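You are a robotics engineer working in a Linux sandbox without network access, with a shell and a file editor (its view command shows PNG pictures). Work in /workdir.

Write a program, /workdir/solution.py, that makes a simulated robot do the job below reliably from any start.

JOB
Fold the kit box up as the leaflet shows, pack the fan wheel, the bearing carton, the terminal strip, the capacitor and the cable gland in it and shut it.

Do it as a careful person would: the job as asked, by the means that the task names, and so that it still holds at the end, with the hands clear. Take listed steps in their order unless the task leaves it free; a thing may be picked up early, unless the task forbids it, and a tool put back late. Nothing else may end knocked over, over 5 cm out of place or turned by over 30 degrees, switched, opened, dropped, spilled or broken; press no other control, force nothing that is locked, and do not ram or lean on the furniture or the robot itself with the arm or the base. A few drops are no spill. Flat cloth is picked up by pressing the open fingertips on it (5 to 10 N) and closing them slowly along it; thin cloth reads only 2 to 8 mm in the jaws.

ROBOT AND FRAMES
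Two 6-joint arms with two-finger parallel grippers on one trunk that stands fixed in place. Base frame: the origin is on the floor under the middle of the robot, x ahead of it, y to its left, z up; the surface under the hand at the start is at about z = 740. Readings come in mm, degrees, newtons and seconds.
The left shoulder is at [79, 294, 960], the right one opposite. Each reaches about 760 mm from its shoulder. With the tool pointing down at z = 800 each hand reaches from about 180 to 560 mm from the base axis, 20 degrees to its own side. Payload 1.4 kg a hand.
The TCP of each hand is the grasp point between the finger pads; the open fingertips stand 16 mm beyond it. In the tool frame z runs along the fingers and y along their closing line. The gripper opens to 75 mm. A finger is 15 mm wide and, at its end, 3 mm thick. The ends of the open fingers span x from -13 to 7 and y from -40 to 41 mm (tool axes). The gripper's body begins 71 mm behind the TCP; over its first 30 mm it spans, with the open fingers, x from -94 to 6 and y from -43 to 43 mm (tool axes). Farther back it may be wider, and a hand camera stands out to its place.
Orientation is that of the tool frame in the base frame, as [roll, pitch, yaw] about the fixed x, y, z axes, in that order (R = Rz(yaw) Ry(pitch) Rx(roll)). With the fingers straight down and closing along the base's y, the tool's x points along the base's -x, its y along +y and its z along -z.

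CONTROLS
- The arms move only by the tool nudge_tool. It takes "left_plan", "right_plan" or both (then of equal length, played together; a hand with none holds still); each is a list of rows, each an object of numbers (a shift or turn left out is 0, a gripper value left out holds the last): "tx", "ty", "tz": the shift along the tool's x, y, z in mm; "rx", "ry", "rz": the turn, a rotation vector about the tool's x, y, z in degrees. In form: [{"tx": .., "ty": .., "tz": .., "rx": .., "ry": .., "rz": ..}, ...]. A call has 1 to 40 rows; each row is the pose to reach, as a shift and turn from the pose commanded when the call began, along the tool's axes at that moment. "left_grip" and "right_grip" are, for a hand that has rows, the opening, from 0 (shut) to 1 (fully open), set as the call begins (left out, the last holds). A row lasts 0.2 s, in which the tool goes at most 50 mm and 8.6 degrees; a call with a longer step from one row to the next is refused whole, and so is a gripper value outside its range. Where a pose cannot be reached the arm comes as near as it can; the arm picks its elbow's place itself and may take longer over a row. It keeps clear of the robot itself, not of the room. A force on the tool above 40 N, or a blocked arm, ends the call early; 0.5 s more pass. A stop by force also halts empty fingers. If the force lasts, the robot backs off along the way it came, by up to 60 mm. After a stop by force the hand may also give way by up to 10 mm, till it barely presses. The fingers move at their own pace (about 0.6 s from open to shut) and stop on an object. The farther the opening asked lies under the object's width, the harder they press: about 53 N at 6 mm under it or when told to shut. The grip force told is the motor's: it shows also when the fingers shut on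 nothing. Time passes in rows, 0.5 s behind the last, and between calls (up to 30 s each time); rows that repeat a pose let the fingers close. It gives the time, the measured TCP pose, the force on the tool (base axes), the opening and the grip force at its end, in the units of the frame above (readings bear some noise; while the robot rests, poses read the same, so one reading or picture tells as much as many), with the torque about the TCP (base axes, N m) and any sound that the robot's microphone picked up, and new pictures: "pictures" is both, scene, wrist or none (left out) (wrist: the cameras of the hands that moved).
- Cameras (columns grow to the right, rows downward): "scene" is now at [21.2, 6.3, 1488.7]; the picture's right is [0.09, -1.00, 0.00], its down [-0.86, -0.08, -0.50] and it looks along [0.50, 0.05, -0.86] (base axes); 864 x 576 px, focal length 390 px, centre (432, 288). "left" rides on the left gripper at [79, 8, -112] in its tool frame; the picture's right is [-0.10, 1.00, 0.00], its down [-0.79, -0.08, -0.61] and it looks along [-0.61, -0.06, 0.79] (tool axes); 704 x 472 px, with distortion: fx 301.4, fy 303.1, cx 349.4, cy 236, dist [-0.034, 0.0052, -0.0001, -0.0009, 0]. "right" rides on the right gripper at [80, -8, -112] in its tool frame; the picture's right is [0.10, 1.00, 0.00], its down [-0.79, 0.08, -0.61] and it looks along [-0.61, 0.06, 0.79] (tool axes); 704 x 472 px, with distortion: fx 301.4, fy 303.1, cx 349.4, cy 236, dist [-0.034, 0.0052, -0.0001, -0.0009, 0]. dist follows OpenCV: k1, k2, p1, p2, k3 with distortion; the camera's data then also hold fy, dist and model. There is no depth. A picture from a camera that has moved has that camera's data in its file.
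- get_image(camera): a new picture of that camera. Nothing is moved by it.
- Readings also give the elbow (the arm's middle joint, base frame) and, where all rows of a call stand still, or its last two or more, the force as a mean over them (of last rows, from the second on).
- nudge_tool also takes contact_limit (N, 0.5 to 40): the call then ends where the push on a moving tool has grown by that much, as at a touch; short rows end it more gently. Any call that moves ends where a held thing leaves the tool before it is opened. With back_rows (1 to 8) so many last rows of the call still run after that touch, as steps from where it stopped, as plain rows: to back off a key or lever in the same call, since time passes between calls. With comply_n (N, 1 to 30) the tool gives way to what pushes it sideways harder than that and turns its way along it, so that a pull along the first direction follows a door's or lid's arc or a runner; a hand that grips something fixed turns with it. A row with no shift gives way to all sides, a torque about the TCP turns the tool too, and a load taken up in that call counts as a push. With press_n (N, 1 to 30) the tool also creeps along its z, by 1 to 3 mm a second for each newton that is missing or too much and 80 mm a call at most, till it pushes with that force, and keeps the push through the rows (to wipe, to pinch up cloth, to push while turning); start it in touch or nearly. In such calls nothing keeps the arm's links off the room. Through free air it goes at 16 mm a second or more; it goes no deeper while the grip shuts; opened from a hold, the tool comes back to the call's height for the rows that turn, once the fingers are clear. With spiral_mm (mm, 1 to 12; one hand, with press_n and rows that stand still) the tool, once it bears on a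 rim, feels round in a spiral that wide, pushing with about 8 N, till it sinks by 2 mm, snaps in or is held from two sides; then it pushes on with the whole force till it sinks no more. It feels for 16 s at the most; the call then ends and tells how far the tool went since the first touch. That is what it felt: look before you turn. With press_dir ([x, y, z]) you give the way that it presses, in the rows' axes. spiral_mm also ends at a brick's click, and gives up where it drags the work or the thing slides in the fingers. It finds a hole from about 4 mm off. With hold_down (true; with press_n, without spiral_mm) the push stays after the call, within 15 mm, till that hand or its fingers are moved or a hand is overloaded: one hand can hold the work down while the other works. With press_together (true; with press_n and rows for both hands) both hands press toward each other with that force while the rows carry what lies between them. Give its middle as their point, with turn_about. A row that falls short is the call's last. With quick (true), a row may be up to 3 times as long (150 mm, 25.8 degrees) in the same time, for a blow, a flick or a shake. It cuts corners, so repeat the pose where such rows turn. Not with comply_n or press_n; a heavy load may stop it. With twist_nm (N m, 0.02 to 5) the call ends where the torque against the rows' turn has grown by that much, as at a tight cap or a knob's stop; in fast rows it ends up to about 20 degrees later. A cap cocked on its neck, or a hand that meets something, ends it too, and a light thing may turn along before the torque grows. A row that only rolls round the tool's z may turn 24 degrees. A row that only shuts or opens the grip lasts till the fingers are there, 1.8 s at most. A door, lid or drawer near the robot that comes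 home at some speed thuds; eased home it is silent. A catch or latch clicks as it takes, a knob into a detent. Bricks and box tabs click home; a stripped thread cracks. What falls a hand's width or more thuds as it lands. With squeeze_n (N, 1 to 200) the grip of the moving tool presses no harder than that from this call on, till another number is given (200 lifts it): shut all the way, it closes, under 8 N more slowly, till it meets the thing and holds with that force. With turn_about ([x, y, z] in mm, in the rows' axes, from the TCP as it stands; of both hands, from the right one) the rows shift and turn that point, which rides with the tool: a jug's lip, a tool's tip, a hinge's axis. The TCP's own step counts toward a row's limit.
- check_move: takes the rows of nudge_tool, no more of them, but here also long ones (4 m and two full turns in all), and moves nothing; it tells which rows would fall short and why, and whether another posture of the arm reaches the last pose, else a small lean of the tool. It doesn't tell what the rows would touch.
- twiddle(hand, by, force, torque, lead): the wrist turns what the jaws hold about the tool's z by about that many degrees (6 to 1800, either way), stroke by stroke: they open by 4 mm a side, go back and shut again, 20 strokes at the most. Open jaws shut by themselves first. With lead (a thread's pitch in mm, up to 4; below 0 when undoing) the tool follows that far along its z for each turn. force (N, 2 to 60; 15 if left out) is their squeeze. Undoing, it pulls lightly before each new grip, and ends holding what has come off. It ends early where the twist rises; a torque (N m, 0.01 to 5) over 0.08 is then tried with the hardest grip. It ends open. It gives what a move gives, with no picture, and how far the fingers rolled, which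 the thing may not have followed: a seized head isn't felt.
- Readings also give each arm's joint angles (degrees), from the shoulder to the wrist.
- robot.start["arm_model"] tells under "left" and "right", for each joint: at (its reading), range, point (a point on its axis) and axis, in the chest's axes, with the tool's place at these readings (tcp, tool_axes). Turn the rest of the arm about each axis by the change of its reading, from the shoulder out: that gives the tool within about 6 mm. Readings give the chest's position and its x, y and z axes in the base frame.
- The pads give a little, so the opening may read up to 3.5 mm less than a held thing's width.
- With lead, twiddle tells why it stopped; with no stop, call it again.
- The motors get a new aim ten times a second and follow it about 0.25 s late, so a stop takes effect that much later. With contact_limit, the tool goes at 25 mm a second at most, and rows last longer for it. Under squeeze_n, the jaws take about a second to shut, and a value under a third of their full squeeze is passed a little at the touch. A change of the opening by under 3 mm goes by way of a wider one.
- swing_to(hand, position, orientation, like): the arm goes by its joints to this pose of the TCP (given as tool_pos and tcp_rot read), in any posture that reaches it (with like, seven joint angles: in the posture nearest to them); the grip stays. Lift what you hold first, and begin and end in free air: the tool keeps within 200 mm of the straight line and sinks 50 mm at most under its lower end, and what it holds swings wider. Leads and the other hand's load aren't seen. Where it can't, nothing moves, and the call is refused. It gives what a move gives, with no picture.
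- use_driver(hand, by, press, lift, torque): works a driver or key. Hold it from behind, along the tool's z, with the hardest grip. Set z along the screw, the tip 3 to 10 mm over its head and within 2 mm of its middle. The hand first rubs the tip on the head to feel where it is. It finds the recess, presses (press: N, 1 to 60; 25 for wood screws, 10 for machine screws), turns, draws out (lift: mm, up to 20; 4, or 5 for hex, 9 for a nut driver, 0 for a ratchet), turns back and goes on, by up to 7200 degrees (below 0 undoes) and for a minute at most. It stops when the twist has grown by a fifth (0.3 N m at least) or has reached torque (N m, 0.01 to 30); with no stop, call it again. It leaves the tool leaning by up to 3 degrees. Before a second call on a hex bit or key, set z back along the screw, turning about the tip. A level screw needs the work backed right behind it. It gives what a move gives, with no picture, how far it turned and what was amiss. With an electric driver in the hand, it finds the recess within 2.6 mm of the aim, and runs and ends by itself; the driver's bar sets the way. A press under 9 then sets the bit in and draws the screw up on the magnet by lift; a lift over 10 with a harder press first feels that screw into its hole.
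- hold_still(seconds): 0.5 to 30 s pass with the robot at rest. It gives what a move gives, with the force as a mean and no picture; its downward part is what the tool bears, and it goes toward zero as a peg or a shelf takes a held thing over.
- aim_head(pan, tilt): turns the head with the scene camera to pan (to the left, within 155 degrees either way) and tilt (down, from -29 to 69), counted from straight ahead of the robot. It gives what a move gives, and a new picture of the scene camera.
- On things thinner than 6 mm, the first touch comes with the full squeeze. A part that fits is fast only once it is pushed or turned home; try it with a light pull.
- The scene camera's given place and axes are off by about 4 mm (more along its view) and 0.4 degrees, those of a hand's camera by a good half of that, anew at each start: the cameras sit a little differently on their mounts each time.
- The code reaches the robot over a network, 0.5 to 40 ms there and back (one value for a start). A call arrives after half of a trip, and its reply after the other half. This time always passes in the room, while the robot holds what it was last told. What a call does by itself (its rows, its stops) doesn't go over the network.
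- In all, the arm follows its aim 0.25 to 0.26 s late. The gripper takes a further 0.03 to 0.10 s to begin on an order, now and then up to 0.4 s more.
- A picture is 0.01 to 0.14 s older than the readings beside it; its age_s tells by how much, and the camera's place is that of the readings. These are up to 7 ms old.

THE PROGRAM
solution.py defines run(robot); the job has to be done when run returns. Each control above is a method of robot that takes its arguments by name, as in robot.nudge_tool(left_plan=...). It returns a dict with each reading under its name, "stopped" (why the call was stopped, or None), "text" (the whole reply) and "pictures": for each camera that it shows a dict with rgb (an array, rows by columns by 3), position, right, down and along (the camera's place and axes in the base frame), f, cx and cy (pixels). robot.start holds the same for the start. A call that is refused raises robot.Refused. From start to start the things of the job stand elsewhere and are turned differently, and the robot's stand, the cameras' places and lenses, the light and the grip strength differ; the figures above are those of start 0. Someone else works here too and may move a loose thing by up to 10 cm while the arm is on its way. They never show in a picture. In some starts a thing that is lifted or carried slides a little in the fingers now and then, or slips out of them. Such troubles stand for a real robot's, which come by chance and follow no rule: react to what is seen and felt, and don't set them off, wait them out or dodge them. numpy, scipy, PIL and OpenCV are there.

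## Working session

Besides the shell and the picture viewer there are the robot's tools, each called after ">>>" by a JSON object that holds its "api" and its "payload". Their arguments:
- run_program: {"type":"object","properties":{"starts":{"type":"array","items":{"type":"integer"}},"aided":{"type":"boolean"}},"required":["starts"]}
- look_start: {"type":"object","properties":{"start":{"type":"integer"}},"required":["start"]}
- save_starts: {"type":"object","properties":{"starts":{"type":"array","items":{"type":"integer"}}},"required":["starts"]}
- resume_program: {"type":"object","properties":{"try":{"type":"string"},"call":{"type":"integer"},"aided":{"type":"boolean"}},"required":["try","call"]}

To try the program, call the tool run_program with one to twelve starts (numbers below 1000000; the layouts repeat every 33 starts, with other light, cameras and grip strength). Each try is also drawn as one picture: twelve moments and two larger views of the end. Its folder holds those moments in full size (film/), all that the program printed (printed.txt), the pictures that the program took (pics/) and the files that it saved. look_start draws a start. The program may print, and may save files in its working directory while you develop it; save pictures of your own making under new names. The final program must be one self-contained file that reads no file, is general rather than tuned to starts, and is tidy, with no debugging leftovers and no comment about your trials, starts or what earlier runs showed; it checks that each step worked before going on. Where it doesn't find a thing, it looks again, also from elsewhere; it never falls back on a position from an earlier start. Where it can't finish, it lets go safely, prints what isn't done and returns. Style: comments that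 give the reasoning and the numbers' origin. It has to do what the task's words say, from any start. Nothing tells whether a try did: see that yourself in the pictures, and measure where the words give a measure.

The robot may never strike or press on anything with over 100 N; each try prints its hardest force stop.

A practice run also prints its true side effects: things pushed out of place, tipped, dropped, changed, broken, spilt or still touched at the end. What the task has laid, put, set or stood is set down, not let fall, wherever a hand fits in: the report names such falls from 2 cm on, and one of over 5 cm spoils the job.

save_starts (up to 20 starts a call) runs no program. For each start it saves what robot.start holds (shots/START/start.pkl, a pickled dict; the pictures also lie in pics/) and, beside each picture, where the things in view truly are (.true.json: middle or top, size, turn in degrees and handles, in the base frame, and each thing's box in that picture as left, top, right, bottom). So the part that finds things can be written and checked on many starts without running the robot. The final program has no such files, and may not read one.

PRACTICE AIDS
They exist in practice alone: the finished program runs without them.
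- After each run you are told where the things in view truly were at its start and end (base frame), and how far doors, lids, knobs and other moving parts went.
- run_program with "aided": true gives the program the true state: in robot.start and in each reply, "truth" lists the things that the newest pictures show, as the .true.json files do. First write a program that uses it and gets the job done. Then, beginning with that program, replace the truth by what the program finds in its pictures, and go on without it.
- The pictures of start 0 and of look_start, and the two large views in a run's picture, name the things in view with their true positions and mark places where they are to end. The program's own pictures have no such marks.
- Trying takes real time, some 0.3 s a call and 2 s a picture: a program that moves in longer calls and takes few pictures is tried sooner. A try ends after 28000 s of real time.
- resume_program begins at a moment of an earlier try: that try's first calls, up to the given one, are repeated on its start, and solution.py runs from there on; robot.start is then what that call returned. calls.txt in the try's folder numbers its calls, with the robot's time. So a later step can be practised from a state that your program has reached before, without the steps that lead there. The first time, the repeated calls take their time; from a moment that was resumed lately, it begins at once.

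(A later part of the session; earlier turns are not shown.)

```bash
cd /workdir; cat src/f_parts.py src/g_folds.py
```

```text
# ---------------------------------------------------------------------------------- table and parts

def blurred(image, mm):
    return cv2.GaussianBlur(image.astype("float32"), (0, 0), mm / MAP_CELL)


def distance_to(mask):
    """For each cell of the map, mm to the nearest cell of the mask."""
    return MAP_CELL * cv2.distanceTransform((~mask).astype("uint8"), cv2.DIST_L2, 5)


class Table:
    """The table's top up to its edges and to the leaflet's foot, as the first pictures show it."""

    def __init__(self, view, box):
        smooth = blurred(np.nan_to_num(view.mapped(view.colour), nan=-2), 2.5)
        slope = np.sqrt(sum(np.gradient(smooth, axis=axis) ** 2 for axis in (0, 1)).mean(2))
        even = grown((slope < 0.012) & (abs(smooth.mean(2)) < 0.45)
                     & (abs(smooth[..., 0] - smooth[..., 2]) < 0.14), -4)
        blank = paint([cell_of(outline) for outline in box.outlines()]) > 0
        count, labels = cv2.connectedComponents(even.astype("uint8"))
        # The floor may be of the table's colour, but it does not lie beside the blank's middle.
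        beside = np.bincount(labels[grown(blank, 20) & even & (abs(MAP_X - 450) < 130)],
                             minlength=count)
        bare = grown(np.isin(labels, np.nonzero(beside > 0.1 * beside.sum())[0]), 6)
        self.top = binary_fill_holes(grown(grown(bare | grown(blank, 2), 8), -8))
        # With the bays filled that parts near an edge leave, for looking and for the far edge.
        self.wide = distance_to(distance_to(self.top) > 60) > 60
        beyond = ~self.wide & (MAP_X > 520)
        self.far = np.where(beyond, MAP_X, MAP_X.max()).min(0)

    def spare(self, points):
        """How much farther from the robot the points could lie before they meet the leaflet."""
        return (np.interp(points[:, 1], MAP_Y[0], self.far) - points[:, 0]).min()


class Part:
    """A thing to pack: its size, the hand on whose side it lies, and where it was seen last."""

    def __init__(self, name, size, is_round, berth):
        self.name, self.size, self.round = name, np.array(size, float), is_round
        self.berth = berth                  # u and v in the box, where it lies along v
        self.place, self.yaw = None, 0.0

    @property
    def radius(self):
        return self.size[0] / 2 if self.round else np.hypot(*self.size[:2]) / 2

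    def corners(self, place, yaw, heights):
        angles = np.arange(0, 360, 30) if self.round else np.arange(45, 360, 90)
        flat = np.c_[cos(angles), sin(angles)] * self.size[:2] * (0.5 if self.round else 0.5 ** 0.5)
        return apply(on_table(*place[:2], yaw), [[*p, z] for p in flat for z in heights])

    def width(self, facing):
        """Its width between the fingers of a hand with the camera towards `facing`."""
        return self.size[0 if abs(sin(facing - self.yaw)) > 0.7 else 1]

    def skin(self):
        """Points round its top edge."""
        corners = self.corners(self.place, self.yaw, self.size[2:])
        return np.concatenate(np.linspace(corners, np.roll(corners, 1, 0), 7))

    def cells(self, colour):
        """Which cells of a map have this part's colour.  The bounds lie midway to the next thing's."""
        red, green, blue = np.moveaxis(colour, 2, 0)
        light = colour.mean(2)
        if self.name == "bearing carton":
            return blue - red > 0.25
        if self.name == "terminal strip":
            return red - green > 0.28
        if self.name == "fan wheel":
            return (light < -0.7) & (abs(red - blue) < 0.3)
        around = cv2.medianBlur(np.clip(light * 100 + 150, 0, 255).astype("uint8"), 45) / 100 - 1.5
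        return (light - around > 0.15) & (red - blue < 0.3) & (light > -0.1)

    def find(self, view, region):
        """Looks for the part within a mask of the map and notes where it is; False if not seen."""
        search = self.holes if self.name == "cable gland" else self.blobs
        fit, place, yaw = max(search(view, region), key=lambda c: c[0], default=(0, None, 0))
        if fit > 0.55:
            self.place, self.yaw = place, yaw
        return fit > 0.55

    def blobs(self, view, region):
        """Patches of the part's colour, with how well each has the part's outline."""
        # Only the capacitor's top stands out.  Of the others the whole outline does, and seen
        # from any side the middle of that is the middle of the part.
        heights = np.array([0.9 if self.name == "capacitor" else 0, 1]) * self.size[2]
        colour = np.nan_to_num(view.mapped(view.colour, heights.mean()), nan=-3)
        mask = grown(grown(grown(self.cells(colour), 4), -6), 2)
        count, labels, boxes, middles = cv2.connectedComponentsWithStats(mask.astype("uint8"))
        for i in range(1, count):
            row, column = np.round(middles[i, ::-1]).astype(int)
            window = np.s_[max(row - 32, 0):row + 33, max(column - 32, 0):column + 33]
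            blob, area = labels[window] == i, boxes[i, 4] * MAP_CELL ** 2 / self.size[:2].prod()
            if not (region[row, column] and 0.35 < area < 2.5 and blob.shape == (65, 65)):
                continue
            place = MAP_ORIGIN + MAP_CELL * middles[i, ::-1]
            fine = cv2.resize(blob.astype("float32"), None, fx=4, fy=4) > 0.5
            yaws, fits = np.arange(0, 1 if self.round else 180, 2.0), []
            for yaw in yaws:
                outline = view.shadow(self.corners(place, yaw, heights), heights.mean())
                shape = paint([4 * (outline - [row - 32, column - 32]) + 1.5], fine.shape) > 0
                fits.append((shape & fine).sum() / (shape | fine).sum())
            # A part has table or card all round it.
            ring = colour[window][grown(blob, 7) & ~grown(blob, 4)]
            clear = ((ring.mean(1) > -0.7) & (ring[:, 0] - ring[:, 2] > -0.27)).mean()
            yield max(fits) * clear, place, yaws[np.argmax(fits)]

    def holes(self, view, region):
        """The gland is as grey as the table, but its bore is a dark spot in a light grey ring."""
        colour = np.nan_to_num(view.mapped(view.colour, self.size[2]), nan=-3)
        light, warm = blurred(colour.mean(2), 1.5), colour[..., 0] - colour[..., 2]
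        # The darkest of eight points round a cell: lines and corners have no light all round.
        rim = np.min([np.roll(light, (round(3.6 * cos(a)), round(3.6 * sin(a))), (0, 1))
                      for a in range(0, 360, 45)], 0)
        depth = (rim - light) * region * (abs(blurred(warm, 4)) < 0.2) * (rim > -0.75)
        for row, column in np.argwhere((depth > 0.08) & (depth == cv2.dilate(depth, np.ones((9, 9))))):
            window = np.s_[max(row - 9, 0):row + 10, max(column - 9, 0):column + 10]
            # Nothing near it is as white as the capacitor or as black as the fan wheel.
            if (light[window] > 0.22).mean() < 0.15 and (light[window] < -1).mean() < 0.2:
                weight = np.maximum(depth[window] - depth[row, column] / 2, 0)
                place = np.array([np.average(m[window], weights=weight) for m in (MAP_X, MAP_Y)])
                yield 0.47 + depth[row, column], place, 0.0


def kit_parts():
    """In the order of packing.  The berths leave room for the fingers, the wings and the flap."""
    return [Part("fan wheel", (50, 50, 16), True, (2, -64)),
            Part("bearing carton", (40, 40, 17), False, (-14, -6)),
            Part("terminal strip", (45, 29, 14), False, (-19, 52)),
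            Part("capacitor", (47, 28, 18), False, (29, 48)),
            Part("cable gland", (27, 27, 23), True, (35, -8))]

# ---------------------------------------------------------------------------------- folding
# All aims are in the box frame.  A crease springs back to about half the angle that it was bent
# to (0.6 of it from 140 degrees on), so each is bent far beyond where it is to stay, and held
# there for some seconds.  The forces include 2 N for the friction in the joints.

class Across:
    """Aims in the upright plane across a crease, with the fingers closing in that plane.

    `out` is the distance outward from the crease.  With a `lean` above 0 the fingers point
    outward, and so the hand lies inward.
    """

    def __init__(self, hand, point, outward):
        self.hand, self.point, self.outward = hand, np.r_[point[:2], 0.0], np.array(outward, float)
        along = np.cross(self.outward, UP)
        self.camera_side = along * np.sign(along @ hand.towards_shoulder(self.point))

    def closing(self, lean):
        return self.outward * cos(lean) + UP * sin(lean)

    def aim(self, out, z, lean=0, push=(0, 0), jaw=0, bearer=1):
        """Puts the outer finger there (the inner one for a jaw below 0), pushing outward and up.

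        `bearer` tells where the push acts: 1 at this finger, -1 at the other, 0 between them.
        """
        half = self.closing(lean) * jaw / 2
        force = push[0] * self.outward + push[1] * UP
        return pointing(self.point + out * self.outward + z * UP - half,
                        self.outward * sin(lean) - UP * cos(lean), self.camera_side,
                        force, np.cross(bearer * half, force))

    def under(self, angle, radius, lean, force):
        """Pushes square on the underside of a panel that stands at an angle."""
        return self.aim(radius * cos(angle) + CARD * sin(angle),
                        CARD / 2 + radius * sin(angle) - CARD * cos(angle), lean,
                        (-force * sin(angle), force * cos(angle)))

    @property
    def lean(self):
        fingers = self.hand.now[:3, 2]
        return bearing(-fingers[2], fingers @ self.outward)

    @property
    def outer_finger(self):
        """How far out the outer fingertip is."""
        tip = self.hand.now[:3, 3] + self.closing(self.lean) * self.hand.jaw / 2
        return (tip - self.point) @ self.outward


def hold_down(hand, place, force, jaw, lean=28, twist=0):
    """Presses the fingertips on flat card, leaning to the hand's own side to leave the other room.

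    With a `twist` the hand's body is turned that far away from the robot.
    """
    aim = pointing([*place, CARD], -hand.outward * sin(lean) - UP * cos(lean), hand.outward)
    aim = Aim(aim.frame @ pose(rotation(-twist * hand.side * UP)))
    hand.reach(aim.raised(9), 90, grip=jaw)
    hand.go(aim.pushing(-2 * UP), aim.pushing(force), speed=25)


def slide_box(rig, route):
    """Slides the blank along a route of poses, with the fingertips of both hands pressed on it.

    The fingers grip card better (0.65) than the card grips the table (0.42), and 250 mm apart
    they can turn it too.
    """
    # The card slips a little under the fingers, and so turns by an eighth less than they do.
    moves = [inverse(route[0].frame) @ box.frame @ pose(rotation((box["heading"] - route[0]["heading"]) / 8 * UP))
             for box in route]
    across = 90 - route[len(route) // 2]["heading"]
    spot = 125 * np.array([cos(across), sin(across)])
    spots = [spot, -spot]
    if max(route[0]["left side"], route[0]["right side"]) > 20:     # keep off the walls and ears
        spots = [(-91, 15), (140, -20)][::1 if spot[0] < 20 else -1]
    press, paths = 10, {}
    for hand, spot in zip(rig.hands.values(), spots):
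        places = [apply(move, [*spot, CARD]) for move in moves]
        drags = [0 * UP, *(0.55 * press * unit(step) for step in np.diff(places, axis=0))]
        paths[hand] = [hand.eased(pointing(place, -0.3 * hand.towards_shoulder(place) - UP,
                                           hand.side * rig.frame[1, :3], drag - press * UP))
                       for place, drag in zip(places, drags)]
        hand.reach(paths[hand][0].raised(9), 90, grip=0)
    rig.move({hand: [path[0].pushing(-2 * UP), path[0]] for hand, path in paths.items()}, speed=25)
    rig.move(paths, speed=60)
    # The soft arms trail by about 4 mm for each newton that is missing.
    trail = {hand: (hand.aim.frame - hand.now)[:3, 3] * [1, 1, 0] for hand in paths}
    if max(map(np.linalg.norm, trail.values())) > 11:
        rig.move({hand: [hand.aim.pushing(hand.aim.load[0] + trail[hand] / 5)] for hand in paths})
    ends = {hand: Aim(hand.now) for hand in paths}
    rig.move({hand: [end, end.raised(10), hand.eased(end.at_height(85))]
              for hand, end in ends.items()}, speed=120, push=5)


def start_side(plane):
    """Gives a flat side wall its first bend, so that a fingertip gets under it.

    One finger presses the floor down while the other catches the wall's cut edge; squeezing and
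    rolling the hand about the pressing finger then lifts that edge.
    """
    hand, tilt = plane.hand, 0

    def press(out, lean, force, bearer, inward, jaw=JAW):
        return plane.aim(out, CARD, lean + tilt, (-inward, -force), -jaw, bearer)

    hand.go(plane.aim(52, 12, -7, jaw=JAW), speed=150, grip=JAW)
    hand.go(plane.aim(52, 0, -7, (0, -2), JAW), plane.aim(44, 0, -7, (-4, -2), JAW), speed=15)
    # The edge as it is felt is surer than as it was seen.
    plane.point += plane.outward * np.clip(plane.outer_finger - 42.2, -6, 6)
    inner = plane.outer_finger - JAW
    hand.go(press(inner, -2, 6, -0.2, 4), press(inner, -2, 25, 0, 4), speed=25, push=4)
    tilt = plane.lean + 2
    hand.go(press(inner, -2, 25, 0.5, 6), grip=0, squeeze=8)
    hand.go(press(inner, -2, 25, 0.6, 6), press(inner, -2, 25, 1, 6), press(inner, 1, 25, 1, 6),
            turn=2, grip=0, squeeze=17)
    hand.go(press(inner, 19, 25, 1, 5, 71), turn=2, grip=0, squeeze=22)
    caught = plane.outer_finger > 20
    hand.rig.wait(2)
    hand.go(press(inner, 19, 4, 1, 0, 71), push=8, grip=JAW, squeeze=200)
    hand.go(plane.aim(15, 35, 10), plane.aim(50, 35, -10), speed=120, turn=8)
    return caught


def fold_side(hand, angle):
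    """Folds up the side wall on this hand's side, which now stands at `angle`."""
    plane = Across(hand, SIDEWAYS * hand.outward, hand.outward)
    hand.swing(plane.aim(14, 80))
    hold_down(hand.other, (15, -70 * hand.side), 3 * hand.outward - 20 * UP, 52)
    for _ in range(4):
        if angle < 8 and not start_side(plane):
            continue
        hand.go(plane.aim(60, 55 if angle > 8 else 35, -10), plane.aim(56, 12, -27),
                speed=100, turn=8, grip=0)
        hand.go(plane.aim(52, 1, -27, (0, -1.5)), speed=15)
        hand.go(plane.aim(43, 1, -27, (-3, -1)), plane.aim(42, 1, -27, (-6.5, -1)),
                plane.aim(38, 12, -27, (-7, 2)), plane.under(50, 34, -25, 5.5), speed=30)
        if plane.outer_finger > 12:             # else the finger has slipped over the wall
            break
        hand.go(plane.aim(20, 45, -10), plane.aim(52, 45, -10), speed=100)
        angle = 0
    else:
        raise Trouble("the side wall's edge slips off the finger")
    hand.go(*(plane.under(a, radius, -15, force) for a, radius, force in (
        (75, 31, 5), (90, 31, 5), (105, 31, 5.5), (120, 28, 6), (135, 26, 7.5), (153, 26, 13))))
    hand.rig.wait(10)
    hand.go(plane.under(120, 31, -15, 3), plane.under(100, 31, -15, 1), plane.aim(25, 35, -15),
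            plane.aim(25, 90, -5), speed=80)
    hand.other.rise()


def straighten_side(hand, angle):
    """Pushes a side wall that has sagged outward a little past upright."""
    plane = Across(hand, SIDEWAYS * hand.outward, hand.outward)
    hand.reach(plane.aim(22 + 45 * cos(angle), 32, -10), 90, grip=0)
    hand.go(plane.aim(6, 32, -10, (-0.5, 0)), plane.aim(0, 32, -10, (-1.5, 0)), speed=80)
    hand.rig.wait(2)
    hand.go(plane.aim(30, 32, -10), plane.aim(30, 90, -10), speed=120)


def fold_ear(hand, end):
    """Sweeps an ear (`end`: -1 front, 1 back) round its upright crease with the shut fingers."""
    def normal(angle):
        return np.array([-end * sin(angle), -hand.side * cos(angle), 0])

    def aim(angle, force=0, radius=33):
        turned = max(angle, 0)
        place = (np.array([end * 63.2, hand.side * SIDEWAYS, 14]) + radius * normal(angle - 90)
                 - normal(angle) * (5.5 + end))
        # Leaning back lets the tip push, and not the wedge above it on the ear's top edge.
        back = np.interp(turned, [0, 70], [15, 4] if end > 0 else [27, 13])
        lean = about(place, back * np.cross(normal(turned), UP))
        if end > 0:
            upright = pointing(place, -UP, normal(45 + 0.7 * turned), force * normal(angle))
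            return hand.eased(Aim(lean @ upright.frame, *upright.load))
        # Leaning along a front ear keeps the hand off the robot's body, and then off the other hand.
        along = np.interp(turned, [55, 100], [np.interp(root[0], [250, 345], [33, 0]), 16])
        lean = lean @ about(place, along * np.cross(normal(turned - 90), UP))
        # The fingers turn with the ear as far as the wrist allows.
        for facing in np.arange(max(turned, 22), 180, 2):
            frame = lean @ pointing(place, -UP, normal(facing + 90)).frame
            if hand.arm.room(hand.rig.frame @ frame) > 3:
                break
        return Aim(frame, force * normal(angle))

    root = apply(hand.rig.frame, [end * 63.2, hand.side * SIDEWAYS, 0])
    top = 137 if end > 0 else 146               # where the fingers meet the side wall
    hand.reach(aim(-38, radius=38), 80, grip=0)
    hand.go(*(aim(a, np.interp(a, [-15, 10], [0, 1.6])) for a in np.linspace(-30, top, 15)),
            speed=60, turn=8)
    hand.rig.wait(5)
    hand.go(*(aim(a, np.interp(a, [100, top], [0, 1.6])) for a in np.linspace(top, 70, 7)[1:]),
            *(hand.eased(aim(70).at_height(z)) for z in (45, 80)), speed=100, turn=8)


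def fold_ears(hand, ends):
    hold_down(hand.other, (0, -66 * hand.side), -18 * UP, 40)
    for end in ends:
        fold_ear(hand, end)
    hand.other.rise()


def tip_over_wall(holder, end):
    """Gives the front (`end` -1) or back wall (1) its first bend.

    These are too long to be pinched up.  One hand holds the wall flat on the table, and the other
    takes the tray by a side wall and tips it up over that crease.
    """
    hand, top = holder.other, 44
    near = V * np.sign(hand.towards_shoulder(np.zeros(3))[1])
    grasp = np.array([-25.0 * end, 0, 20])
    plane = Across(hand, grasp + SIDEWAYS * near, near)
    plane.camera_side = hand.outward

    def pinch(z=20):
        return plane.aim(1, z).moved(about(grasp, -37 * end * V))

    def tipped(angle, force):
        aim = pinch().moved(about([end * BACK, 0, CARD / 2], end * angle * V))
        return aim.pushing(force * np.array([end * sin(angle + 12), 0, cos(angle + 12)]))

    hand.swing(pinch(95))
    hand.go(pinch(), speed=120, grip=35)
    hold_down(holder, (85 * end, -12 * near[1]), -23 * UP, 0, lean=39, twist=50)
    hand.go(pinch(), grip=0, squeeze=200)
    hand.go(tipped(5, 2), *(tipped(a, 4) for a in np.linspace(15, top, 5)), speed=80)
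    hand.rig.wait(3)
    hand.go(*(tipped(a, 2) for a in np.linspace(top, 0.6 * top, 3)), speed=80)
    holder.go(Aim(holder.aim.frame), push=8)
    holder.go(holder.aim.moved(pose(place=50 * holder.outward + 100 * UP)), speed=150)
    hand.go(*(tipped(a, 0) for a in np.linspace(0.5 * top, 0, 4)), speed=80)
    hand.go(pinch(), grip=30)
    hand.go(pinch(100), speed=150)


def roll_front(hand):
    """Lifts the front wall, rolls it over the ears and pinches it till its tabs are in the slots."""
    plane, jaw, clicks = Across(hand, (-BACK, 0), -U), 48, hand.rig.clicks

    def rolling(angle, radius=33, force=9):
        """The inner finger on the inner wall, which is `angle` on from the upright front wall."""
        middle, last = 88 + angle / 2, 88 + angle
        out = WALL * cos(88) + 6.9 * cos(middle) + radius * cos(last) + 1.5 * sin(last)
        z = 1.5 + WALL * sin(88) + 6.9 * sin(middle) + radius * sin(last) - 1.5 * cos(last)
        push = last + min(0, 0.3 * (60 - angle))
        return plane.aim(out + 3 * max(0, cos(angle)), z, 0,
                         (-force * sin(push), force * cos(push)), -jaw)

    hand.swing(plane.aim(110, 90, -12))
    hold_down(hand.other, (40, 0), [-2, 0, -23], 12, lean=32)
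    hand.go(plane.aim(110, 22, -12), speed=150, grip=0)
    hand.go(plane.aim(92, 24, -12, (-2, 0)), plane.aim(82, 40, -12, (-5, 2)),
            plane.aim(63, 62, -8, (-5, 1)), plane.aim(37, 79, 0, (-4.5, 0)))
    # The outer finger now keeps the front wall upright, and the inner one rolls the rest over.
    hand.go(plane.aim(13, 81, 0, (-4.5, -1), -jaw), rolling(15, force=5), rolling(25, force=8),
            grip=jaw)
    hand.go(rolling(45), rolling(65), rolling(90), rolling(110), rolling(128, 36),
            plane.aim(-27, 18, 0, (4, -8), -jaw), plane.aim(-25, 11, 0, (6, -8), -jaw))
    hand.go(plane.aim(-4, 12, 0, (0, -2)), speed=60, grip=0, squeeze=200)
    hand.rig.wait(2)
    # The tabs now stand over their slots.  Under a light grip the fingers slide down the two
    # walls, and drag the inner one down into the slots.
    hand.go(plane.aim(-4, 11, 0, (0, -4)), grip=0, squeeze=17)
    hand.go(plane.aim(-4, 6, 0, (0, -26)), push=2)
    hand.rig.wait(3)
    hand.go(plane.aim(-4, 6, 0, (0, -6)), push=6)
    hand.go(plane.aim(-4, 6, 0, (0, -6)), grip=40, squeeze=200)
    hand.go(plane.aim(-4, 12), plane.aim(-4, 75), speed=120)
    hand.other.rise()
    if hand.rig.clicks < clicks + 2:            # one for each tab; a press on top may yet seat them
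        hand.other.park()
        hand.go(plane.aim(-3.5, 75), grip=0)
        hand.go(plane.aim(-3.5, 50, 0, (0, -2)), plane.aim(-3.5, 48, 0, (0, -22)), speed=40)
        hand.rise()
```

```bash
cd /workdir; cat dev/go.sh dev/mk.sh dev/k.sh solution.py; cat dev/harness.py; cat dev/v.py; ls dev; ls runs | tail -20
```

```text
#!/bin/sh
# go.sh "kwargs": writes the dev solution
sh /workdir/dev/mk.sh; python -m pyflakes /workdir/dev/kit.py 2>/dev/null
printf "import sys; sys.path.insert(0,'/workdir/dev')\nimport harness\ndef run(robot): harness.run(robot,$1)\n" > /workdir/solution.py
#!/bin/sh
cat /workdir/src/[a-z]_*.py > /workdir/dev/kit.py
#!/bin/sh
# k.sh DIR from to [width] [strip-regex]: compact log
awk -v a=$2 -v b=$3 '{ if ($1 ~ /^[0-9]+$/) n=$1; if ($1=="==") n=$2; if (n>=a && n<=b && $1!="took" && (($2!="swing" && $2!="get_i" && $2!="hold_") || /STOP|sound|click/)) print }' /workdir/runs/$1/log.txt | sed -E "s/ nudge / /; s/\.([] ])/\1/g; s/rot\[[-01 ]*\] //g; s/ [lr][bf]e=[0-9]*//g; s/ [lr]s=(8[5-9]|9[0-2])//g; s/the force on the tool passed.*/40N/; s/approached as far as the arm can//; s/${5:-@@}//g" | cut -c1-${4:-170}
import sys; sys.path.insert(0,'/workdir/dev')
import harness
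def run(robot): harness.run(robot,resume=('083_start2',342),film=('pack','shut the'))
"""dev harness: logging, truth comparison, resume"""
import sys,os,glob,pickle,time,traceback,warnings; sys.path.insert(0,'/workdir/dev'); warnings.filterwarnings('ignore')
import numpy as np, kit
from kit import *
np.set_printoptions(precision=1,suppress=True,linewidth=200)
AB={c:''.join(w[0] for w in c.split()) for c in CREASES}; TN={'left lid wing':'left wing','right lid wing':'right wing','lid flap':'flap'}
def fmt(b): return '(%.0f,%.0f,%.0f) '%(b['x'],b['y'],wrap(b['heading']))+' '.join('%s=%.0f'%(AB[c],b[c]) for c in CREASES if abs(b[c])>2)
def tru(T):
    o={}
    for t in T or []:
        n=t['name'][8:]
        if t['name']=='kit box': o.update(x=t['centre'][0],y=t['centre'][1],heading=t['yaw']+90)
        elif 'now' in t: o[TN.get(n,n)]=t['now']
    return o
class Spy:
    def __init__(s,robot,n): s.r=robot; s.n=n; s.start=robot.start; s.Refused=robot.Refused; s.job=None; s.truth=None; s.film=False; s.log=open('log.txt','w',buffering=1)
    def __getattr__(s,k):
        def f(**a):
            if s.film and k=='nudge_tool': a['pictures']='both' if a.get('pictures') else 'scene'
            s.n+=1; r=getattr(s.r,k)(**a); j=s.job; line='%d %s'%(s.n,k[:5])
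            for c,p in (r.get('pictures') or {}).items():
                pickle.dump(dict(p,truth=r.get('truth'),err=j.rig.camera_error,box=j.box and j.box.values),open(f'p{s.n:03d}_{c}.pkl','wb'))
                if c=='scene': s.truth=r.get('truth')
            if 'left_tool_pos' in r:
                j.rig.readings.update(r); fr=sys._getframe(1); names=[]
                while fr and len(names)<1:
                    if fr.f_code.co_name not in('call','move','go','swing','reach','rise','park','look','wait','<lambda>') : names.append('%s:%d'%(fr.f_code.co_name,fr.f_lineno))
                    fr=fr.f_back
                line+=' '+names[0]
                for h in j.rig.hands.values():
                    if h.name+'_plan' in a:
                        n=h.now; line+=' |%s aim%s got%s rot%s F%s jaw%.1f'%(h.name[0],h.aim.frame[:3,3].round().astype(int),n[:3,3],turn_of(n@inverse(h.aim.frame)).round().astype(int),(-np.array(h.reading('ft_force'))@j.rig.frame[:3,:3]).round().astype(int),h.jaw)
                if s.film and r.get('truth'): line+=' '+' '.join('%s=%.0f'%(AB.get(k,k[0]),v) for k,v in tru(r['truth']).items() if abs(v)>2)
            extra=[l[:220] for l in r['text'].split('\n') if l.split(':')[0] not in r or 'heard' in l or 'out of reach' in l]
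            if r.get('stopped'): extra.append('STOP '+r['stopped'])
            s.log.write(' '.join(line.split()+extra).replace('[ ','[')+'\n')
            return r
        return f
def run(robot,resume=None,stop=None,film=(),patch=None):
    """resume=(run,call) or {start-key:(run,call)}"""
    first=0
    if resume:
        first,job=pickle.load(open('/workdir/runs/%s/job%d.pkl'%resume,'rb')); spy=Spy(robot,resume[1]); job.rig.robot=spy; job.rig.readings.update(robot.start); job.rig.clicks=0
    if resume and not hasattr(job,'locked'): job.locked=True; job.box=job.box.but(TRAY)
    if not resume: spy=Spy(robot,0); job=Job(spy)
    spy.job=job; ob=Job.observe
    def observe(self,*a,**k):
        ob(self,*a,**k); T=tru(spy.truth); e=Edges(self.box,self.view).agreement()
        spy.log.write('  OBS %s ag%.2f  ERR %s\n'%(fmt(self.box),np.nanmean(e),' '.join('%s%+.0f'%(AB.get(k,k[0]),wrap(self.box[k]-v) if k=='heading' else self.box[k]-v) for k,v in T.items() if k in POSE or abs(self.box[k]-v)>3.5)))
    Job.observe=observe
    if patch: patch(job)
    out=[]
    for i,(name,step,*args) in list(enumerate(job.steps()))[first:]:
        job.rig.robot=None; v=job.view; job.view=None; keep=job.rig.readings.pop('pictures',None); pickle.dump((i,job),open(f'job{spy.n}.pkl','wb')); job.rig.robot=spy; job.view=v
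        if stop and stop in name: break
        if job.view is None and i: job.view=job.rig.look() 
        spy.film=any(f in name for f in film); n0=spy.n; t=time.time(); c=time.process_time(); spy.log.write('== %d %s\n'%(n0,name))
        try: step(*args)
        except Exception as e:
            print('FAILED',name,'@%d'%n0,'call',spy.n,repr(e) if isinstance(e,Trouble) else traceback.format_exc()[-700:]); break
        finally: spy.log.write('   took %d calls %.0fs cpu %.0fs\n'%(spy.n-n0,time.time()-t,time.process_time()-c))
    print('end',job.box and fmt(job.box))
#!/usr/bin/env python3
"""v.py RUN spec...   spec = NNNc (c in s,l,r) or a-b:c ; montage to pics/a.png"""
import sys,glob,cv2,numpy as np,os
run=sorted(glob.glob(f'/workdir/runs/{sys.argv[1]}*'))[0]
N={'s':'scene','l':'left','r':'right'}; fs=[]; W=int(os.environ.get('W',470)); C=int(os.environ.get('C',3))
for a in sys.argv[2:]:
    if '-' in a:
        lo,hi=map(int,a[:-1].split('-')); fs+=[f for i in range(lo,hi+1) for f in glob.glob(f'{run}/p{i:03d}_{N[a[-1]]}.pkl')]
    else: fs+=glob.glob(f'{run}/p{int(a[:-1]):03d}_{N[a[-1]]}.pkl')
ims=[]
for f in fs:
    im=__import__('pickle').load(open(f,'rb'))['rgb'][:,:,::-1].copy()
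    if 'scene' in f:
        x0,y0,w=map(int,os.environ.get('CROP','260,130,345').split(',')); im=im[y0:y0+w*2//3,x0:x0+w]
    else: im=im[::-1,::-1]
    im=cv2.resize(im,(W,W*2//3),interpolation=cv2.INTER_CUBIC if im.shape[1]<W else cv2.INTER_AREA); im=(255*(im/255)**.8).astype('uint8')
    cv2.putText(im,os.path.basename(f)[1:6],(4,18),0,.6,(0,0,255),2); ims.append(im)
while len(ims)%C and len(ims)>C: ims.append(ims[0]*0)
cv2.imwrite('/workdir/pics/a.png',np.vstack([np.hstack(ims[i:i+C]) for i in range(0,len(ims),C)]))
__pycache__
blank_mean.npy
blank_med.png
cal24.pkl
cal3.pkl
calfit1.py
calfit2.py
calres13.pkl
calres2.pkl
calres24.pkl
calres29.pkl
calres8.pkl
dry.py
feas.py
fing.py
flatfit.py
full.py
geom.py
go.sh
harness.py
hp.py
k.sh
kin.py
kit.py
l.sh
lg.py
lidk.py
mk.sh
mont.py
pin.py
rect.py
rig.py
s2.py
s3.py
s4.py
s5.py
sp.py
st.py
steps.py
steps_f.py
steps_old.py
survey.py
t.py
top.py
tp.py
util.py
v.py
vt.py
078_start22
078_start29
079_start0
079_start13
079_start16
079_start2
079_start22
079_start29
080_start0
080_start16
080_start2
080_start22
080_start29
081_start2
082_start0
082_start2
082_start22
082_start29
083_start2
084_start2
```

```bash
cd /workdir; grep -E "^==|OBS|STOP" runs/084_start2/log.txt | cut -c1-200; sh dev/k.sh 084_start2 387 430 230; cat dev/s5.py | head -120; nproc; free -g
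```

```text
== 343 pack the fan wheel
  OBS (336,8,-1) fw=90 wt=80 iw=99 bw=26 l=40 f=62 ls=89 lfe=90 lbe=92 lw=86 rs=89 rfe=90 rbe=90 rw=86 ag0.86  ERR x+3 y+10 h+1
== 354 pack the bearing carton
  OBS (336,8,-1) fw=90 wt=80 iw=99 bw=26 l=40 f=62 ls=89 lfe=90 lbe=92 lw=86 rs=89 rfe=90 rbe=89 rw=86 ag0.86  ERR x+3 y+10 h+1
== 365 pack the terminal strip
  OBS (331,-2,-3) fw=90 wt=80 iw=99 bw=28 l=45 f=60 ls=89 lfe=90 lbe=91 lw=86 rs=89 rfe=90 rbe=88 rw=85 ag0.88  ERR x+3 y+10 h+0
== 376 pack the capacitor
  OBS (331,-2,-3) fw=90 wt=80 iw=99 bw=27 l=42 f=58 ls=89 lfe=90 lbe=91 lw=86 rs=89 rfe=90 rbe=89 rw=85 ag0.87  ERR x+3 y+10 h+0
== 387 pack the cable gland
  OBS (343,-27,-9) fw=90 wt=80 iw=99 bw=26 l=33 f=60 ls=89 lfe=90 lbe=90 lw=87 rs=89 rfe=90 rbe=89 rw=69 ag0.85  ERR x+3 y+10 h-0
== 398 turn the lid to the right hand
  OBS (373,-27,-89) fw=90 wt=80 iw=99 bw=35 l=26 f=67 ls=89 lfe=90 lbe=87 lw=91 rs=89 rfe=90 rbe=90 rw=66 ag0.84  ERR x+3 y+11 h+0 f+18 lw+8
== 406 shut the lid
  OBS (373,-76,-89) fw=90 wt=80 iw=99 bw=94 l=91 f=86 ls=89 lfe=90 lbe=93 lw=90 rs=89 rfe=90 rbe=90 rw=90 ag0.34  ERR x+3 y-56 h+0 f+14 l+53 rw+23
  OBS (331,-2,-3) fw=90 wt=80 iw=99 bw=27 l=42 f=58 lw=86 rw=85 ag0.87  ERR x+3 y+10 h+0
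== 387 pack the cable gland
389 take:1687 |r aim[460 -389 790] got[461.8 -388.6 795.1] F[0 0 -1] jaw55.0 x=328 y=-12 h=-3 rw=84 l=32 bw=38 f=60
390 take:1688 |r aim[460 -389 745] got[461.5 -389.5 749.3] F[1 1 0] jaw55.0 x=328 y=-12 h=-3 rw=84 bw=38 l=32 f=60
391 take:1689 |r aim[460 -389 745] got[460.6 -388.5 747.4] F[0 0 0] jaw25.2 x=328 y=-12 h=-3 rw=84 bw=38 l=32 f=60
392 achieve:1567 |r aim[375 -12 805] got[374.2 -12.1 804.5] F[2 2 0] jaw25.2 x=328 y=-12 h=-3 bw=38 l=32 wt=80 iw=99 f=60 rw=84 fw=89
393 set_down:1695 |r aim[375 -12 758] got[375 -12.3 760.7] F[0 0 -1] jaw25.2 x=328 y=-12 h=-3 bw=38 l=32 iw=99 wt=80 fw=89
394 set_down:1696 |r aim[375 -12 747] got[373.5 -12.8 750.1] F[1 1 -4] jaw25.2 x=328 y=-12 h=-3 bw=38 iw=99 l=32 wt=80 fw=89
395 set_down:1699 |r aim[374 -13 750] got[373 -13.9 748.9] F[0 0 0] jaw34.6 x=328 y=-12 h=-3 bw=38 iw=99 l=32 wt=80 fw=89
396 set_down:1700 |r aim[374 -13 825] got[373.5 -14.4 820.9] F[0 0 1] jaw34.6 x=328 y=-12 h=-3 l=32 bw=38 f=60 wt=80 rw=84 iw=99 fw=89
  OBS (343,-27,-9) fw=90 wt=80 iw=99 bw=26 l=33 f=60 lw=87 rw=69 ag0.85  ERR x+3 y+10 h-0
== 398 turn the lid to the right hand
400 carry_box:1398 |r aim[-63 0 24] got[-60.8 1 27.1] F[0 0 -1] jaw36.5
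401 carry_box:1399 |r aim[-63 0 24] got[-61.6 -0.2 25.4] F[1 -1 0] jaw8.6
402 carry_box:1402 |r aim[20 74 25] got[17.9 73.2 25.7] F[1 0 1] jaw8.6
403 carry_box:1404 |r aim[20 74 25] got[18.4 74 26.3] F[1 0 -1] jaw33.8
404 carry_box:1405 |r aim[6 71 83] got[4.2 69.3 78.8] F[0 0 1] jaw33.8
  OBS (373,-27,-89) fw=90 wt=80 iw=99 bw=35 l=26 f=67 lw=91 rw=66 ag0.84  ERR x+3 y+11 h+0 f+18 lw+8
== 406 shut the lid
408 lower_lid:1421 |l aim[-69 0 28] got[-68.7 -1.3 29.4] F[2 2 -1] jaw0.0 x=370 y=-38 h=-89 wt=79 fw=90 iw=100 bw=34
410 lower_lid:1423 |r aim[169 0 64] got[170.1 -2.1 64.9] F[0 0 0] jaw59.6 x=370 y=-38 h=-89 wt=79 fw=90 iw=100 l=28 f=50 bw=34 rw=68
411 lower_lid:1424 |l aim[-69 0 28] got[-64.1 0.7 31.7] F[6 1 -2] jaw0.0 |r aim[59 0 64] got[58.5 -0.6 67.8] F[-7 -1 1] jaw59.7 x=369 y=-40 h=-90 wt=79 fw=91 iw=100 bw=91 l=39
412 lower_lid:1427 |l aim[-69 0 28] got[-71.1 1.4 31 ] F[4 0 -1] jaw0.0 |r aim[44 0 53] got[47.1 1.1 65.4] rot[-1 3 0] F[-8 1 -9] jaw59.6 x=371 y=-33 h=-89 wt=79 fw=90 iw=100 l=44 bw=91 f=50
413 both:1451 |l aim[-100 0 120] got[-102.8 0.3 117.5] F[0 1 0] jaw0.0 |r aim[48 0 54] got[44.9 3 63.7] rot[1 2 0] F[0 0 -5] jaw60.0 x=371 y=-29 h=-89 l=44 bw=91 f=50 wt=79 fw=90 iw=100 lw=83
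414 both:1451 |l aim[-38 0 80] got[-54.8 1.3 90.7] rot[0 2 0] F[5 -2 -8] jaw49.4 |r aim[48 0 54] got[51.5 1.9 65.1] F[-6 2 -3] jaw59.4 x=371 y=-29 h=-89 f=124 l=51 bw=82 wt=79 iw=100 fw=90
415 both:1451 |l aim[-25 0 74] got[-50.6 0.7 91 ] rot[-1 3 0] F[14 -2 -10] jaw48.9 |r aim[48 0 54] got[51.2 2 65.7] rot[-1 2 0] F[-13 1 -4] jaw58.8 x=371 y=-29 h=-89 f=123 l=52 bw=80 wt=79 iw=100 fw=90
416 both:1451 |l aim[-27 0 57] got[-42.8 1.1 84.1] F[15 -2 -15] jaw48.9 |r aim[48 0 54] got[51.4 2.1 65.7] rot[0 2 0] F[-14 1 -2] jaw59.2 x=371 y=-29 h=-89 f=133 l=52 bw=80 wt=79 iw=100 fw=90
417 both:1451 |l aim[-29 0 53] got[-55.5 0.6 86 ] rot[-2 1 0] F[17 3 -23] jaw48.8 |r aim[48 0 54] got[51.5 2.5 65.3] rot[0 2 0] F[-10 1 0] jaw59.0 x=371 y=-30 h=-89 f=118 l=53 bw=80 wt=79 iw=100 fw=90
418 both:1451 |l aim[-70 0 63] got[-74.7 -1.2 60.4] F[1 0 -1] jaw49.9 |r aim[48 0 54] got[50.1 2.4 63.8] F[-2 -1 -2] jaw59.5 x=371 y=-29 h=-89 wt=79 l=54 iw=100 fw=90 bw=81 f=97
419 both:1451 |l aim[-69 0 43] got[-74.8 -3.8 26.3] rot[-1 2 0] F[2 0 -2] jaw49.9 |r aim[48 0 54] got[36.6 2.3 65.9] rot[1 4 1] F[-2 0 -1] jaw59.6 x=370 y=-20 h=-89 wt=79 iw=100 fw=90 l=54 bw=81 f=121
421 both:1451 |l aim[-70 0 109] got[-72.6 -0.6 105 ] F[1 0 0] jaw49.9 |r aim[73 0 79] got[71 -2.3 78.5] F[-1 0 -1] jaw59.7 x=370 y=-20 h=-89 l=45 bw=67 wt=79 f=72 iw=100 fw=90 rw=67
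  OBS (373,-76,-89) fw=90 wt=80 iw=99 bw=94 l=91 f=86 lw=90 rw=90 ag0.34  ERR x+3 y-56 h+0 f+14 l+53 rw+23
from s4 import *
def lidest(g,b0,l0):
    """(b, lambda) from whatever the newest truth shows"""
    from scipy.optimize import least_squares
    T={t['name'][8:]:t for t in g.r.get('truth') or [] if t['name'].startswith('kit box ')}; Bi=np.linalg.inv(g.B)
    def res(x):
        b,l=x; L,h,n=lidf(b,l); r=[(b-b0)/30,(l-b-l0+b0)/30]
        if 'back wall' in T: r+=[3*(b-T['back wall']['now'])]
        if 'lid' in T: r+=[3*(l-b-T['lid']['now'])]
        for k,s,w in (('left lid wing',64.5,0),('right lid wing',64.5,0),('lid flap',122.9,18)):
            if k in T:
                a=T[k]['now']; p=L+s*h+(16.5*sind(a)*n if not w else w*(cosd(a)*h+sind(a)*n)); r+=list((p-(Bi@np.r_[T[k]['centre'],1])[:3])[[0,2]]/2)
        return r
    g.lid=least_squares(res,[b0,l0]).x; print('   lid',g.lid,list(T)); return g.lid
def move_box(g,h,x,y,th):
    K=Hinge(g,h,(0,SG[h]*111.5),(0,SG[h])); g.swing(h,K.C(2,85,0)[0]); K.go(K.C(2,20,0),grip=35,speed=120); K.go(K.C(2,20,0),grip=0,squeeze_n=200)
    D=np.linalg.inv(g.B)@T4(rv([0,0,th]),[x,y,740]); T=D@K.C(0,21,0)[0]; K.go((T,Z),speed=80); K.go((T,Z),grip=30); K.go((shifted(T,[0,0,70]),Z),speed=150); g.look('dragged')
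def grip_wing(g,h,gam,th0,S=200,back=55,s=82):
    sg=SG[h]; b,l=g.lid; L,hh,n=lidf(b,l); tilt=about(L+sg*127*np.array([0,1,0])+s*hh,sg*th0*hh); W0=lambda back: tilt@(wing(sg,b,l,0,gam,s=s,back=back) if gam<60 else wing(sg,b,l,0,gam,s=s,r0=20+back))
    g.swing(h,W0(back)); go(g,h,[W0(back)],grip=50); go(g,h,[W0(0)],speed=80); go(g,h,[W0(0)],grip=0,squeeze_n=S,tag='grip'); return b,l
def raise_lid(g,h='right',gam=80):
    sg=SG[h]; o=OTHER[h]; hold_tray(g,o,-45,-20,30); b,l=grip_wing(g,h,gam,28,back=42,s=62); W=lambda b,l,th=26,**k: wing(sg,b,l,th,gam,s=62,**k)
    go(g,h,[(W(x,x),F(x,2.5*x/90,2)) for x in np.linspace(l,90,6)[1:]],speed=80,dr=7,tag='up'); g.wait(8)
    go(g,h,[(W(60,90),F(90,0,-2)),(W(27,92),F(90,0,-6))],speed=80,dr=7,tag='lid'); g.wait(8)
    go(g,h,[W(44,76)],speed=80,dr=7); go(g,h,[W(44,76)],grip=30); go(g,h,[W(44,76,back=55)],speed=120); away(g,h); rise(g,o,100); away(g,o); g.look('raised'); lidest(g,44,76)
def twist(g,h,top=150,t=8,gam=38):
    sg=SG[h]; o=OTHER[h]; hold_tray(g,o,62,-25); b,l=grip_wing(g,h,gam,25); W=lambda *a,**k: wing(sg,*a,gam,s=82,**k)
    go(g,h,[W(b+x*(57-b),l+x*(97-l),25+x*75) for x in np.linspace(0,1,7)[1:]],speed=80,dr=7,tag='100')
    go(g,h,[W(57,97,a) for a in np.linspace(100,top,6)[1:]],speed=80,dr=7,tag='twist'); g.wait(t)
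    go(g,h,[W(57,97,a) for a in np.linspace(top,110,4)[1:]]+[W(b,l+2,88)],speed=80,dr=7,tag='back')
    go(g,h,[W(b,l+2,88)],grip=30); go(g,h,[W(b,l+2,88,back=60)],speed=120)
    away(g,h); rise(g,o,100); away(g,o); g.look('wing'); lidest(g,b,l)
def flapfold(g,h='right',top=108,t=8):
    sg=SG[h]; o=OTHER[h]; b,l=g.lid; hold_tray(g,o,62,-25); Vv=np.array([0,1.,0])
    def P(b,l,th,back=0):
        L,hh,n=lidf(b,l); r=cosd(th)*hh+sind(th)*n
        return tip(L+122.9*hh+sg*66*Vv+(14+back)*r,frame(-r,sg*Vv))
    L,hh,n=lidf(b,l); P0=lambda back: about(L+139*hh,[0,-42,0])@P(b,l,0,back)
    g.swing(h,P0(45)); go(g,h,[P0(45)],grip=50); go(g,h,[P0(0)],speed=80); go(g,h,[P0(0)],grip=0,tag='grip')
    go(g,h,[P(b+x*(38-b),l+x*(62-l),42+x*(top-42)) for x in np.linspace(0,1,7)[1:]],speed=80,dr=7,tag='flap'); g.wait(t)
    go(g,h,[P(40,70,85),P(b,l,60)],speed=80,dr=7); go(g,h,[P(b,l,60)],grip=30); go(g,h,[P(b,l,60,50)],speed=120)
    away(g,h); rise(g,o,100); away(g,o); g.look('flap'); lidest(g,b,l)

def turn(g,x=350,y=-10):
    g.swing('right',T4(DOWN,[300,-400,980]),False); h='left'; K=Hinge(g,h,(-63,0),(-1,0)); K.x=np.array([0,1.,0]); g.swing(h,K.C(0,90,-10)[0]); K.go(K.C(0,22,-10),grip=40,speed=120); K.go(K.C(0,22,-10),grip=0,squeeze_n=200)
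    D=np.linalg.inv(g.B)@T4(rv([0,0,90]),[x,y,740]); Ts=[interp(np.eye(4),D,t)@K.C(0,23,-10)[0] for t in np.linspace(0,1,7)[1:]]
    K.go(*[(T,Z) for T in Ts],speed=80,dr=7); T=Ts[-1]; K.go((T,Z),grip=35); K.go((shifted(T,[0,0,70]),Z),speed=150); g.swing(h,T4(DOWN,[300,250,980]),False); g.look('turned'); lidest(g,*g.lid)
def two(g,A,a,B,b,tag,**k):
    fmove(g,**{A.h:a,B.h:b},pics='scene',**k); A.show(tag+' A'); g.r['pictures']={}; B.show(tag+' B')
def close(g,G=60):
    A=Hinge(g,'right',(-68,0),(-1,0)); B=Hinge(g,'left',(68,0),(1,0)); A.x=B.x=np.array([0,1.,0])
    g.swing('right',A.C(14,90,-45)[0]); A.go(A.C(12,28,-45),A.C(1,28,-45),grip=0,speed=80)
    g.swing('left',B.C(115,60,-70,G=G)[0]); B.go(B.C(110,35,-72,G=G),grip=G,speed=100)
    two(g,A,[A.C(1,28,-45,-1),A.C(1,28,-45,-4),A.C(1,28,-45,-7)],B,[B.C(45,33,-72,-1,G=G),B.C(15,33,-72,-4,G=G),B.C(0,35,-72,-7,G=G)],'up',speed=50)
    two(g,A,[A.C(1,28,-45,-7)],B,[B.C(0,35,-55,-7,-1,G=G)],'55')
    two(g,A,[A.C(1,28,-45,-5)],B,[B.C(0,35,-45,-5,-3,G=G)],'45')
    two(g,A,[A.C(1,28,-45,-3)],B,[B.C(0,35,-36,-3,-4,G=G)],'36')
    g.call('nudge_tool',right_plan=[{}],left_plan=[{}],pictures='both'); g.keep()
def tuck(g,G=60):
    A=Hinge(g,'right',(-68,0),(-1,0)); B=Hinge(g,'left',(68,0),(1,0)); A.x=B.x=np.array([0,1.,0])
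    two(g,A,[A.C(25,35,-40),A.C(25,66,-20)],B,[B.C(0,35,-36,0,-4,G=G)],'free')
    two(g,A,[A.C(10,66,-20,-1),A.C(-2,58,-20,-4,-1)],B,[B.C(0,35,-36,-1,-4,G=G),B.C(0,35,-36,-4,-4,G=G)],'push')
    two(g,A,[A.C(-13,54,-20,-7,-1)],B,[B.C(0,35,-34,-7,-4,G=G)],'in')
    two(g,A,[A.C(-11,54,-20,-6,2)],B,[B.C(0,35,-20,-6,-9,G=G)],'down')
    two(g,A,[A.C(15,58,-20)],B,[B.C(0,35,-20,0,-7,G=G)],'off')
    two(g,A,[A.C(15,90,-20),A.C(-25,90,-20),A.C(-25,48,-20,0,-1),A.C(-25,48,-20,0,-12)],B,[B.C(0,35,-20,0,-7,G=G)],'press'); g.wait(5)
    B.go(B.C(15,90,-20,G=G)); A.go(A.C(-25,90,-20)); g.park(); g.wait(10); g.look('end')
def tuck(g,G=60,Ga=34):
    A=Hinge(g,'right',(-68,0),(-1,0)); B=Hinge(g,'left',(68,0),(1,0)); A.x=B.x=np.array([0,1.,0])
    du=B.state()[3][0]+1; A.p[0]+=du; B.p[0]+=du
    Bw=lambda f,fz=-2: B.C(0,35,-40,-f,fz,G=G); Aw=lambda d,z,f=0,fz=0,G=Ga: A.C(d,z,-20,-f,fz,G=G)
    two(g,A,[A.C(30,35,-40),A.C(35,110,-20)],B,[Bw(0,-3)],'free',speed=100)
    two(g,A,[Aw(6,116),Aw(2,100,0,-1),Aw(-6,84,2.5,-2)],B,[Bw(0,-3),Bw(0,-1),Bw(2,0)],'meet',right_grip=Ga/75)
    two(g,A,[Aw(-16,70,7,-2)],B,[Bw(6,0)],'push')
    two(g,A,[Aw(-16,53,7,-3)],B,[Bw(6,0)],'in')
    two(g,A,[Aw(6,53,0,-3,42)],B,[Bw(0,0)],'out',right_grip=42/75)
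    two(g,A,[Aw(6,34,0,-5,42),Aw(6,33,0,-12,42)],B,[Bw(0,0)],'down'); g.wait(5)
    B.go(B.C(15,90,-20,G=G)); A.go(Aw(6,90)); g.park(); g.wait(20); g.look('end')
def tuck(g,G=60,Ga=50):
    A=Hinge(g,'right',(-68,0),(-1,0)); B=Hinge(g,'left',(68,0),(1,0)); A.x=B.x=np.array([0,1.,0])
    du=B.state()[3][0]+1; A.p[0]+=du; B.p[0]+=du
    Bw=lambda f,fz=-2: B.C(0,35,-40,-f,fz,G=G)
    def Aw(psi,lean,s,f=0,fz=0):
        su=s-Ga*cosd(lean+psi); u=66.5-su*cosd(psi)-Ga*cosd(lean); z=48.2+su*sind(psi)-Ga*sind(lean)
        return A.C(-68-u,z,-lean,-f,fz,G=Ga)
    two(g,A,[A.C(30,35,-40),A.C(35,120,-15)],B,[Bw(0,-3)],'free',speed=100)
    two(g,A,[Aw(46,0,140),Aw(32,0,136,0,-1),Aw(22,5,134,1,-2)],B,[Bw(0,-3),Bw(0,-1),Bw(1,0)],'meet',right_grip=Ga/75)
    two(g,A,[Aw(22,5,120,7,-2)],B,[Bw(7,0)],'push')
    two(g,A,[Aw(11,12,120,7,-4)],B,[Bw(7,0)],'in')
    two(g,A,[Aw(4,0,124,4,-12)],B,[Bw(7,0)],'out')
    two(g,A,[Aw(8,-3,130,0,0),Aw(22,5,150),Aw(20,12,163),Aw(10,12,163,0,-2)],B,[Bw(0,0)],'over')
    two(g,A,[Aw(0,12,163,0,-5),Aw(0,12,163,2,-15)],B,[Bw(0,0),Bw(6,0)],'down'); g.wait(5)
    two(g,A,[Aw(0,12,163,0,0),Aw(30,12,170)],B,[Bw(0,0),B.C(25,60,-40,G=G)],'off'); g.park(); g.wait(20); g.look('end')
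2
               total        used        free      shared  buff/cache   available
Mem:               3           0           3           0           0           3
Swap:              0           0           0
```

```bash
cd /workdir; CROP=300,130,300 W=470 C=3 python dev/v.py 084_start2 389-394s 411-416s; ls runs/084_start2 | head -30
```

```text
calls.txt
film
film.png
job342.pkl
job354.pkl
job365.pkl
job376.pkl
job387.pkl
job398.pkl
job406.pkl
log.txt
p343_scene.pkl
p345_scene.pkl
p346_scene.pkl
p347_scene.pkl
p348_scene.pkl
p349_scene.pkl
p350_scene.pkl
p351_scene.pkl
p352_scene.pkl
p354_scene.pkl
p356_scene.pkl
p357_scene.pkl
p358_scene.pkl
p359_scene.pkl
p360_scene.pkl
p361_scene.pkl
p362_scene.pkl
p363_scene.pkl
p365_scene.pkl
```

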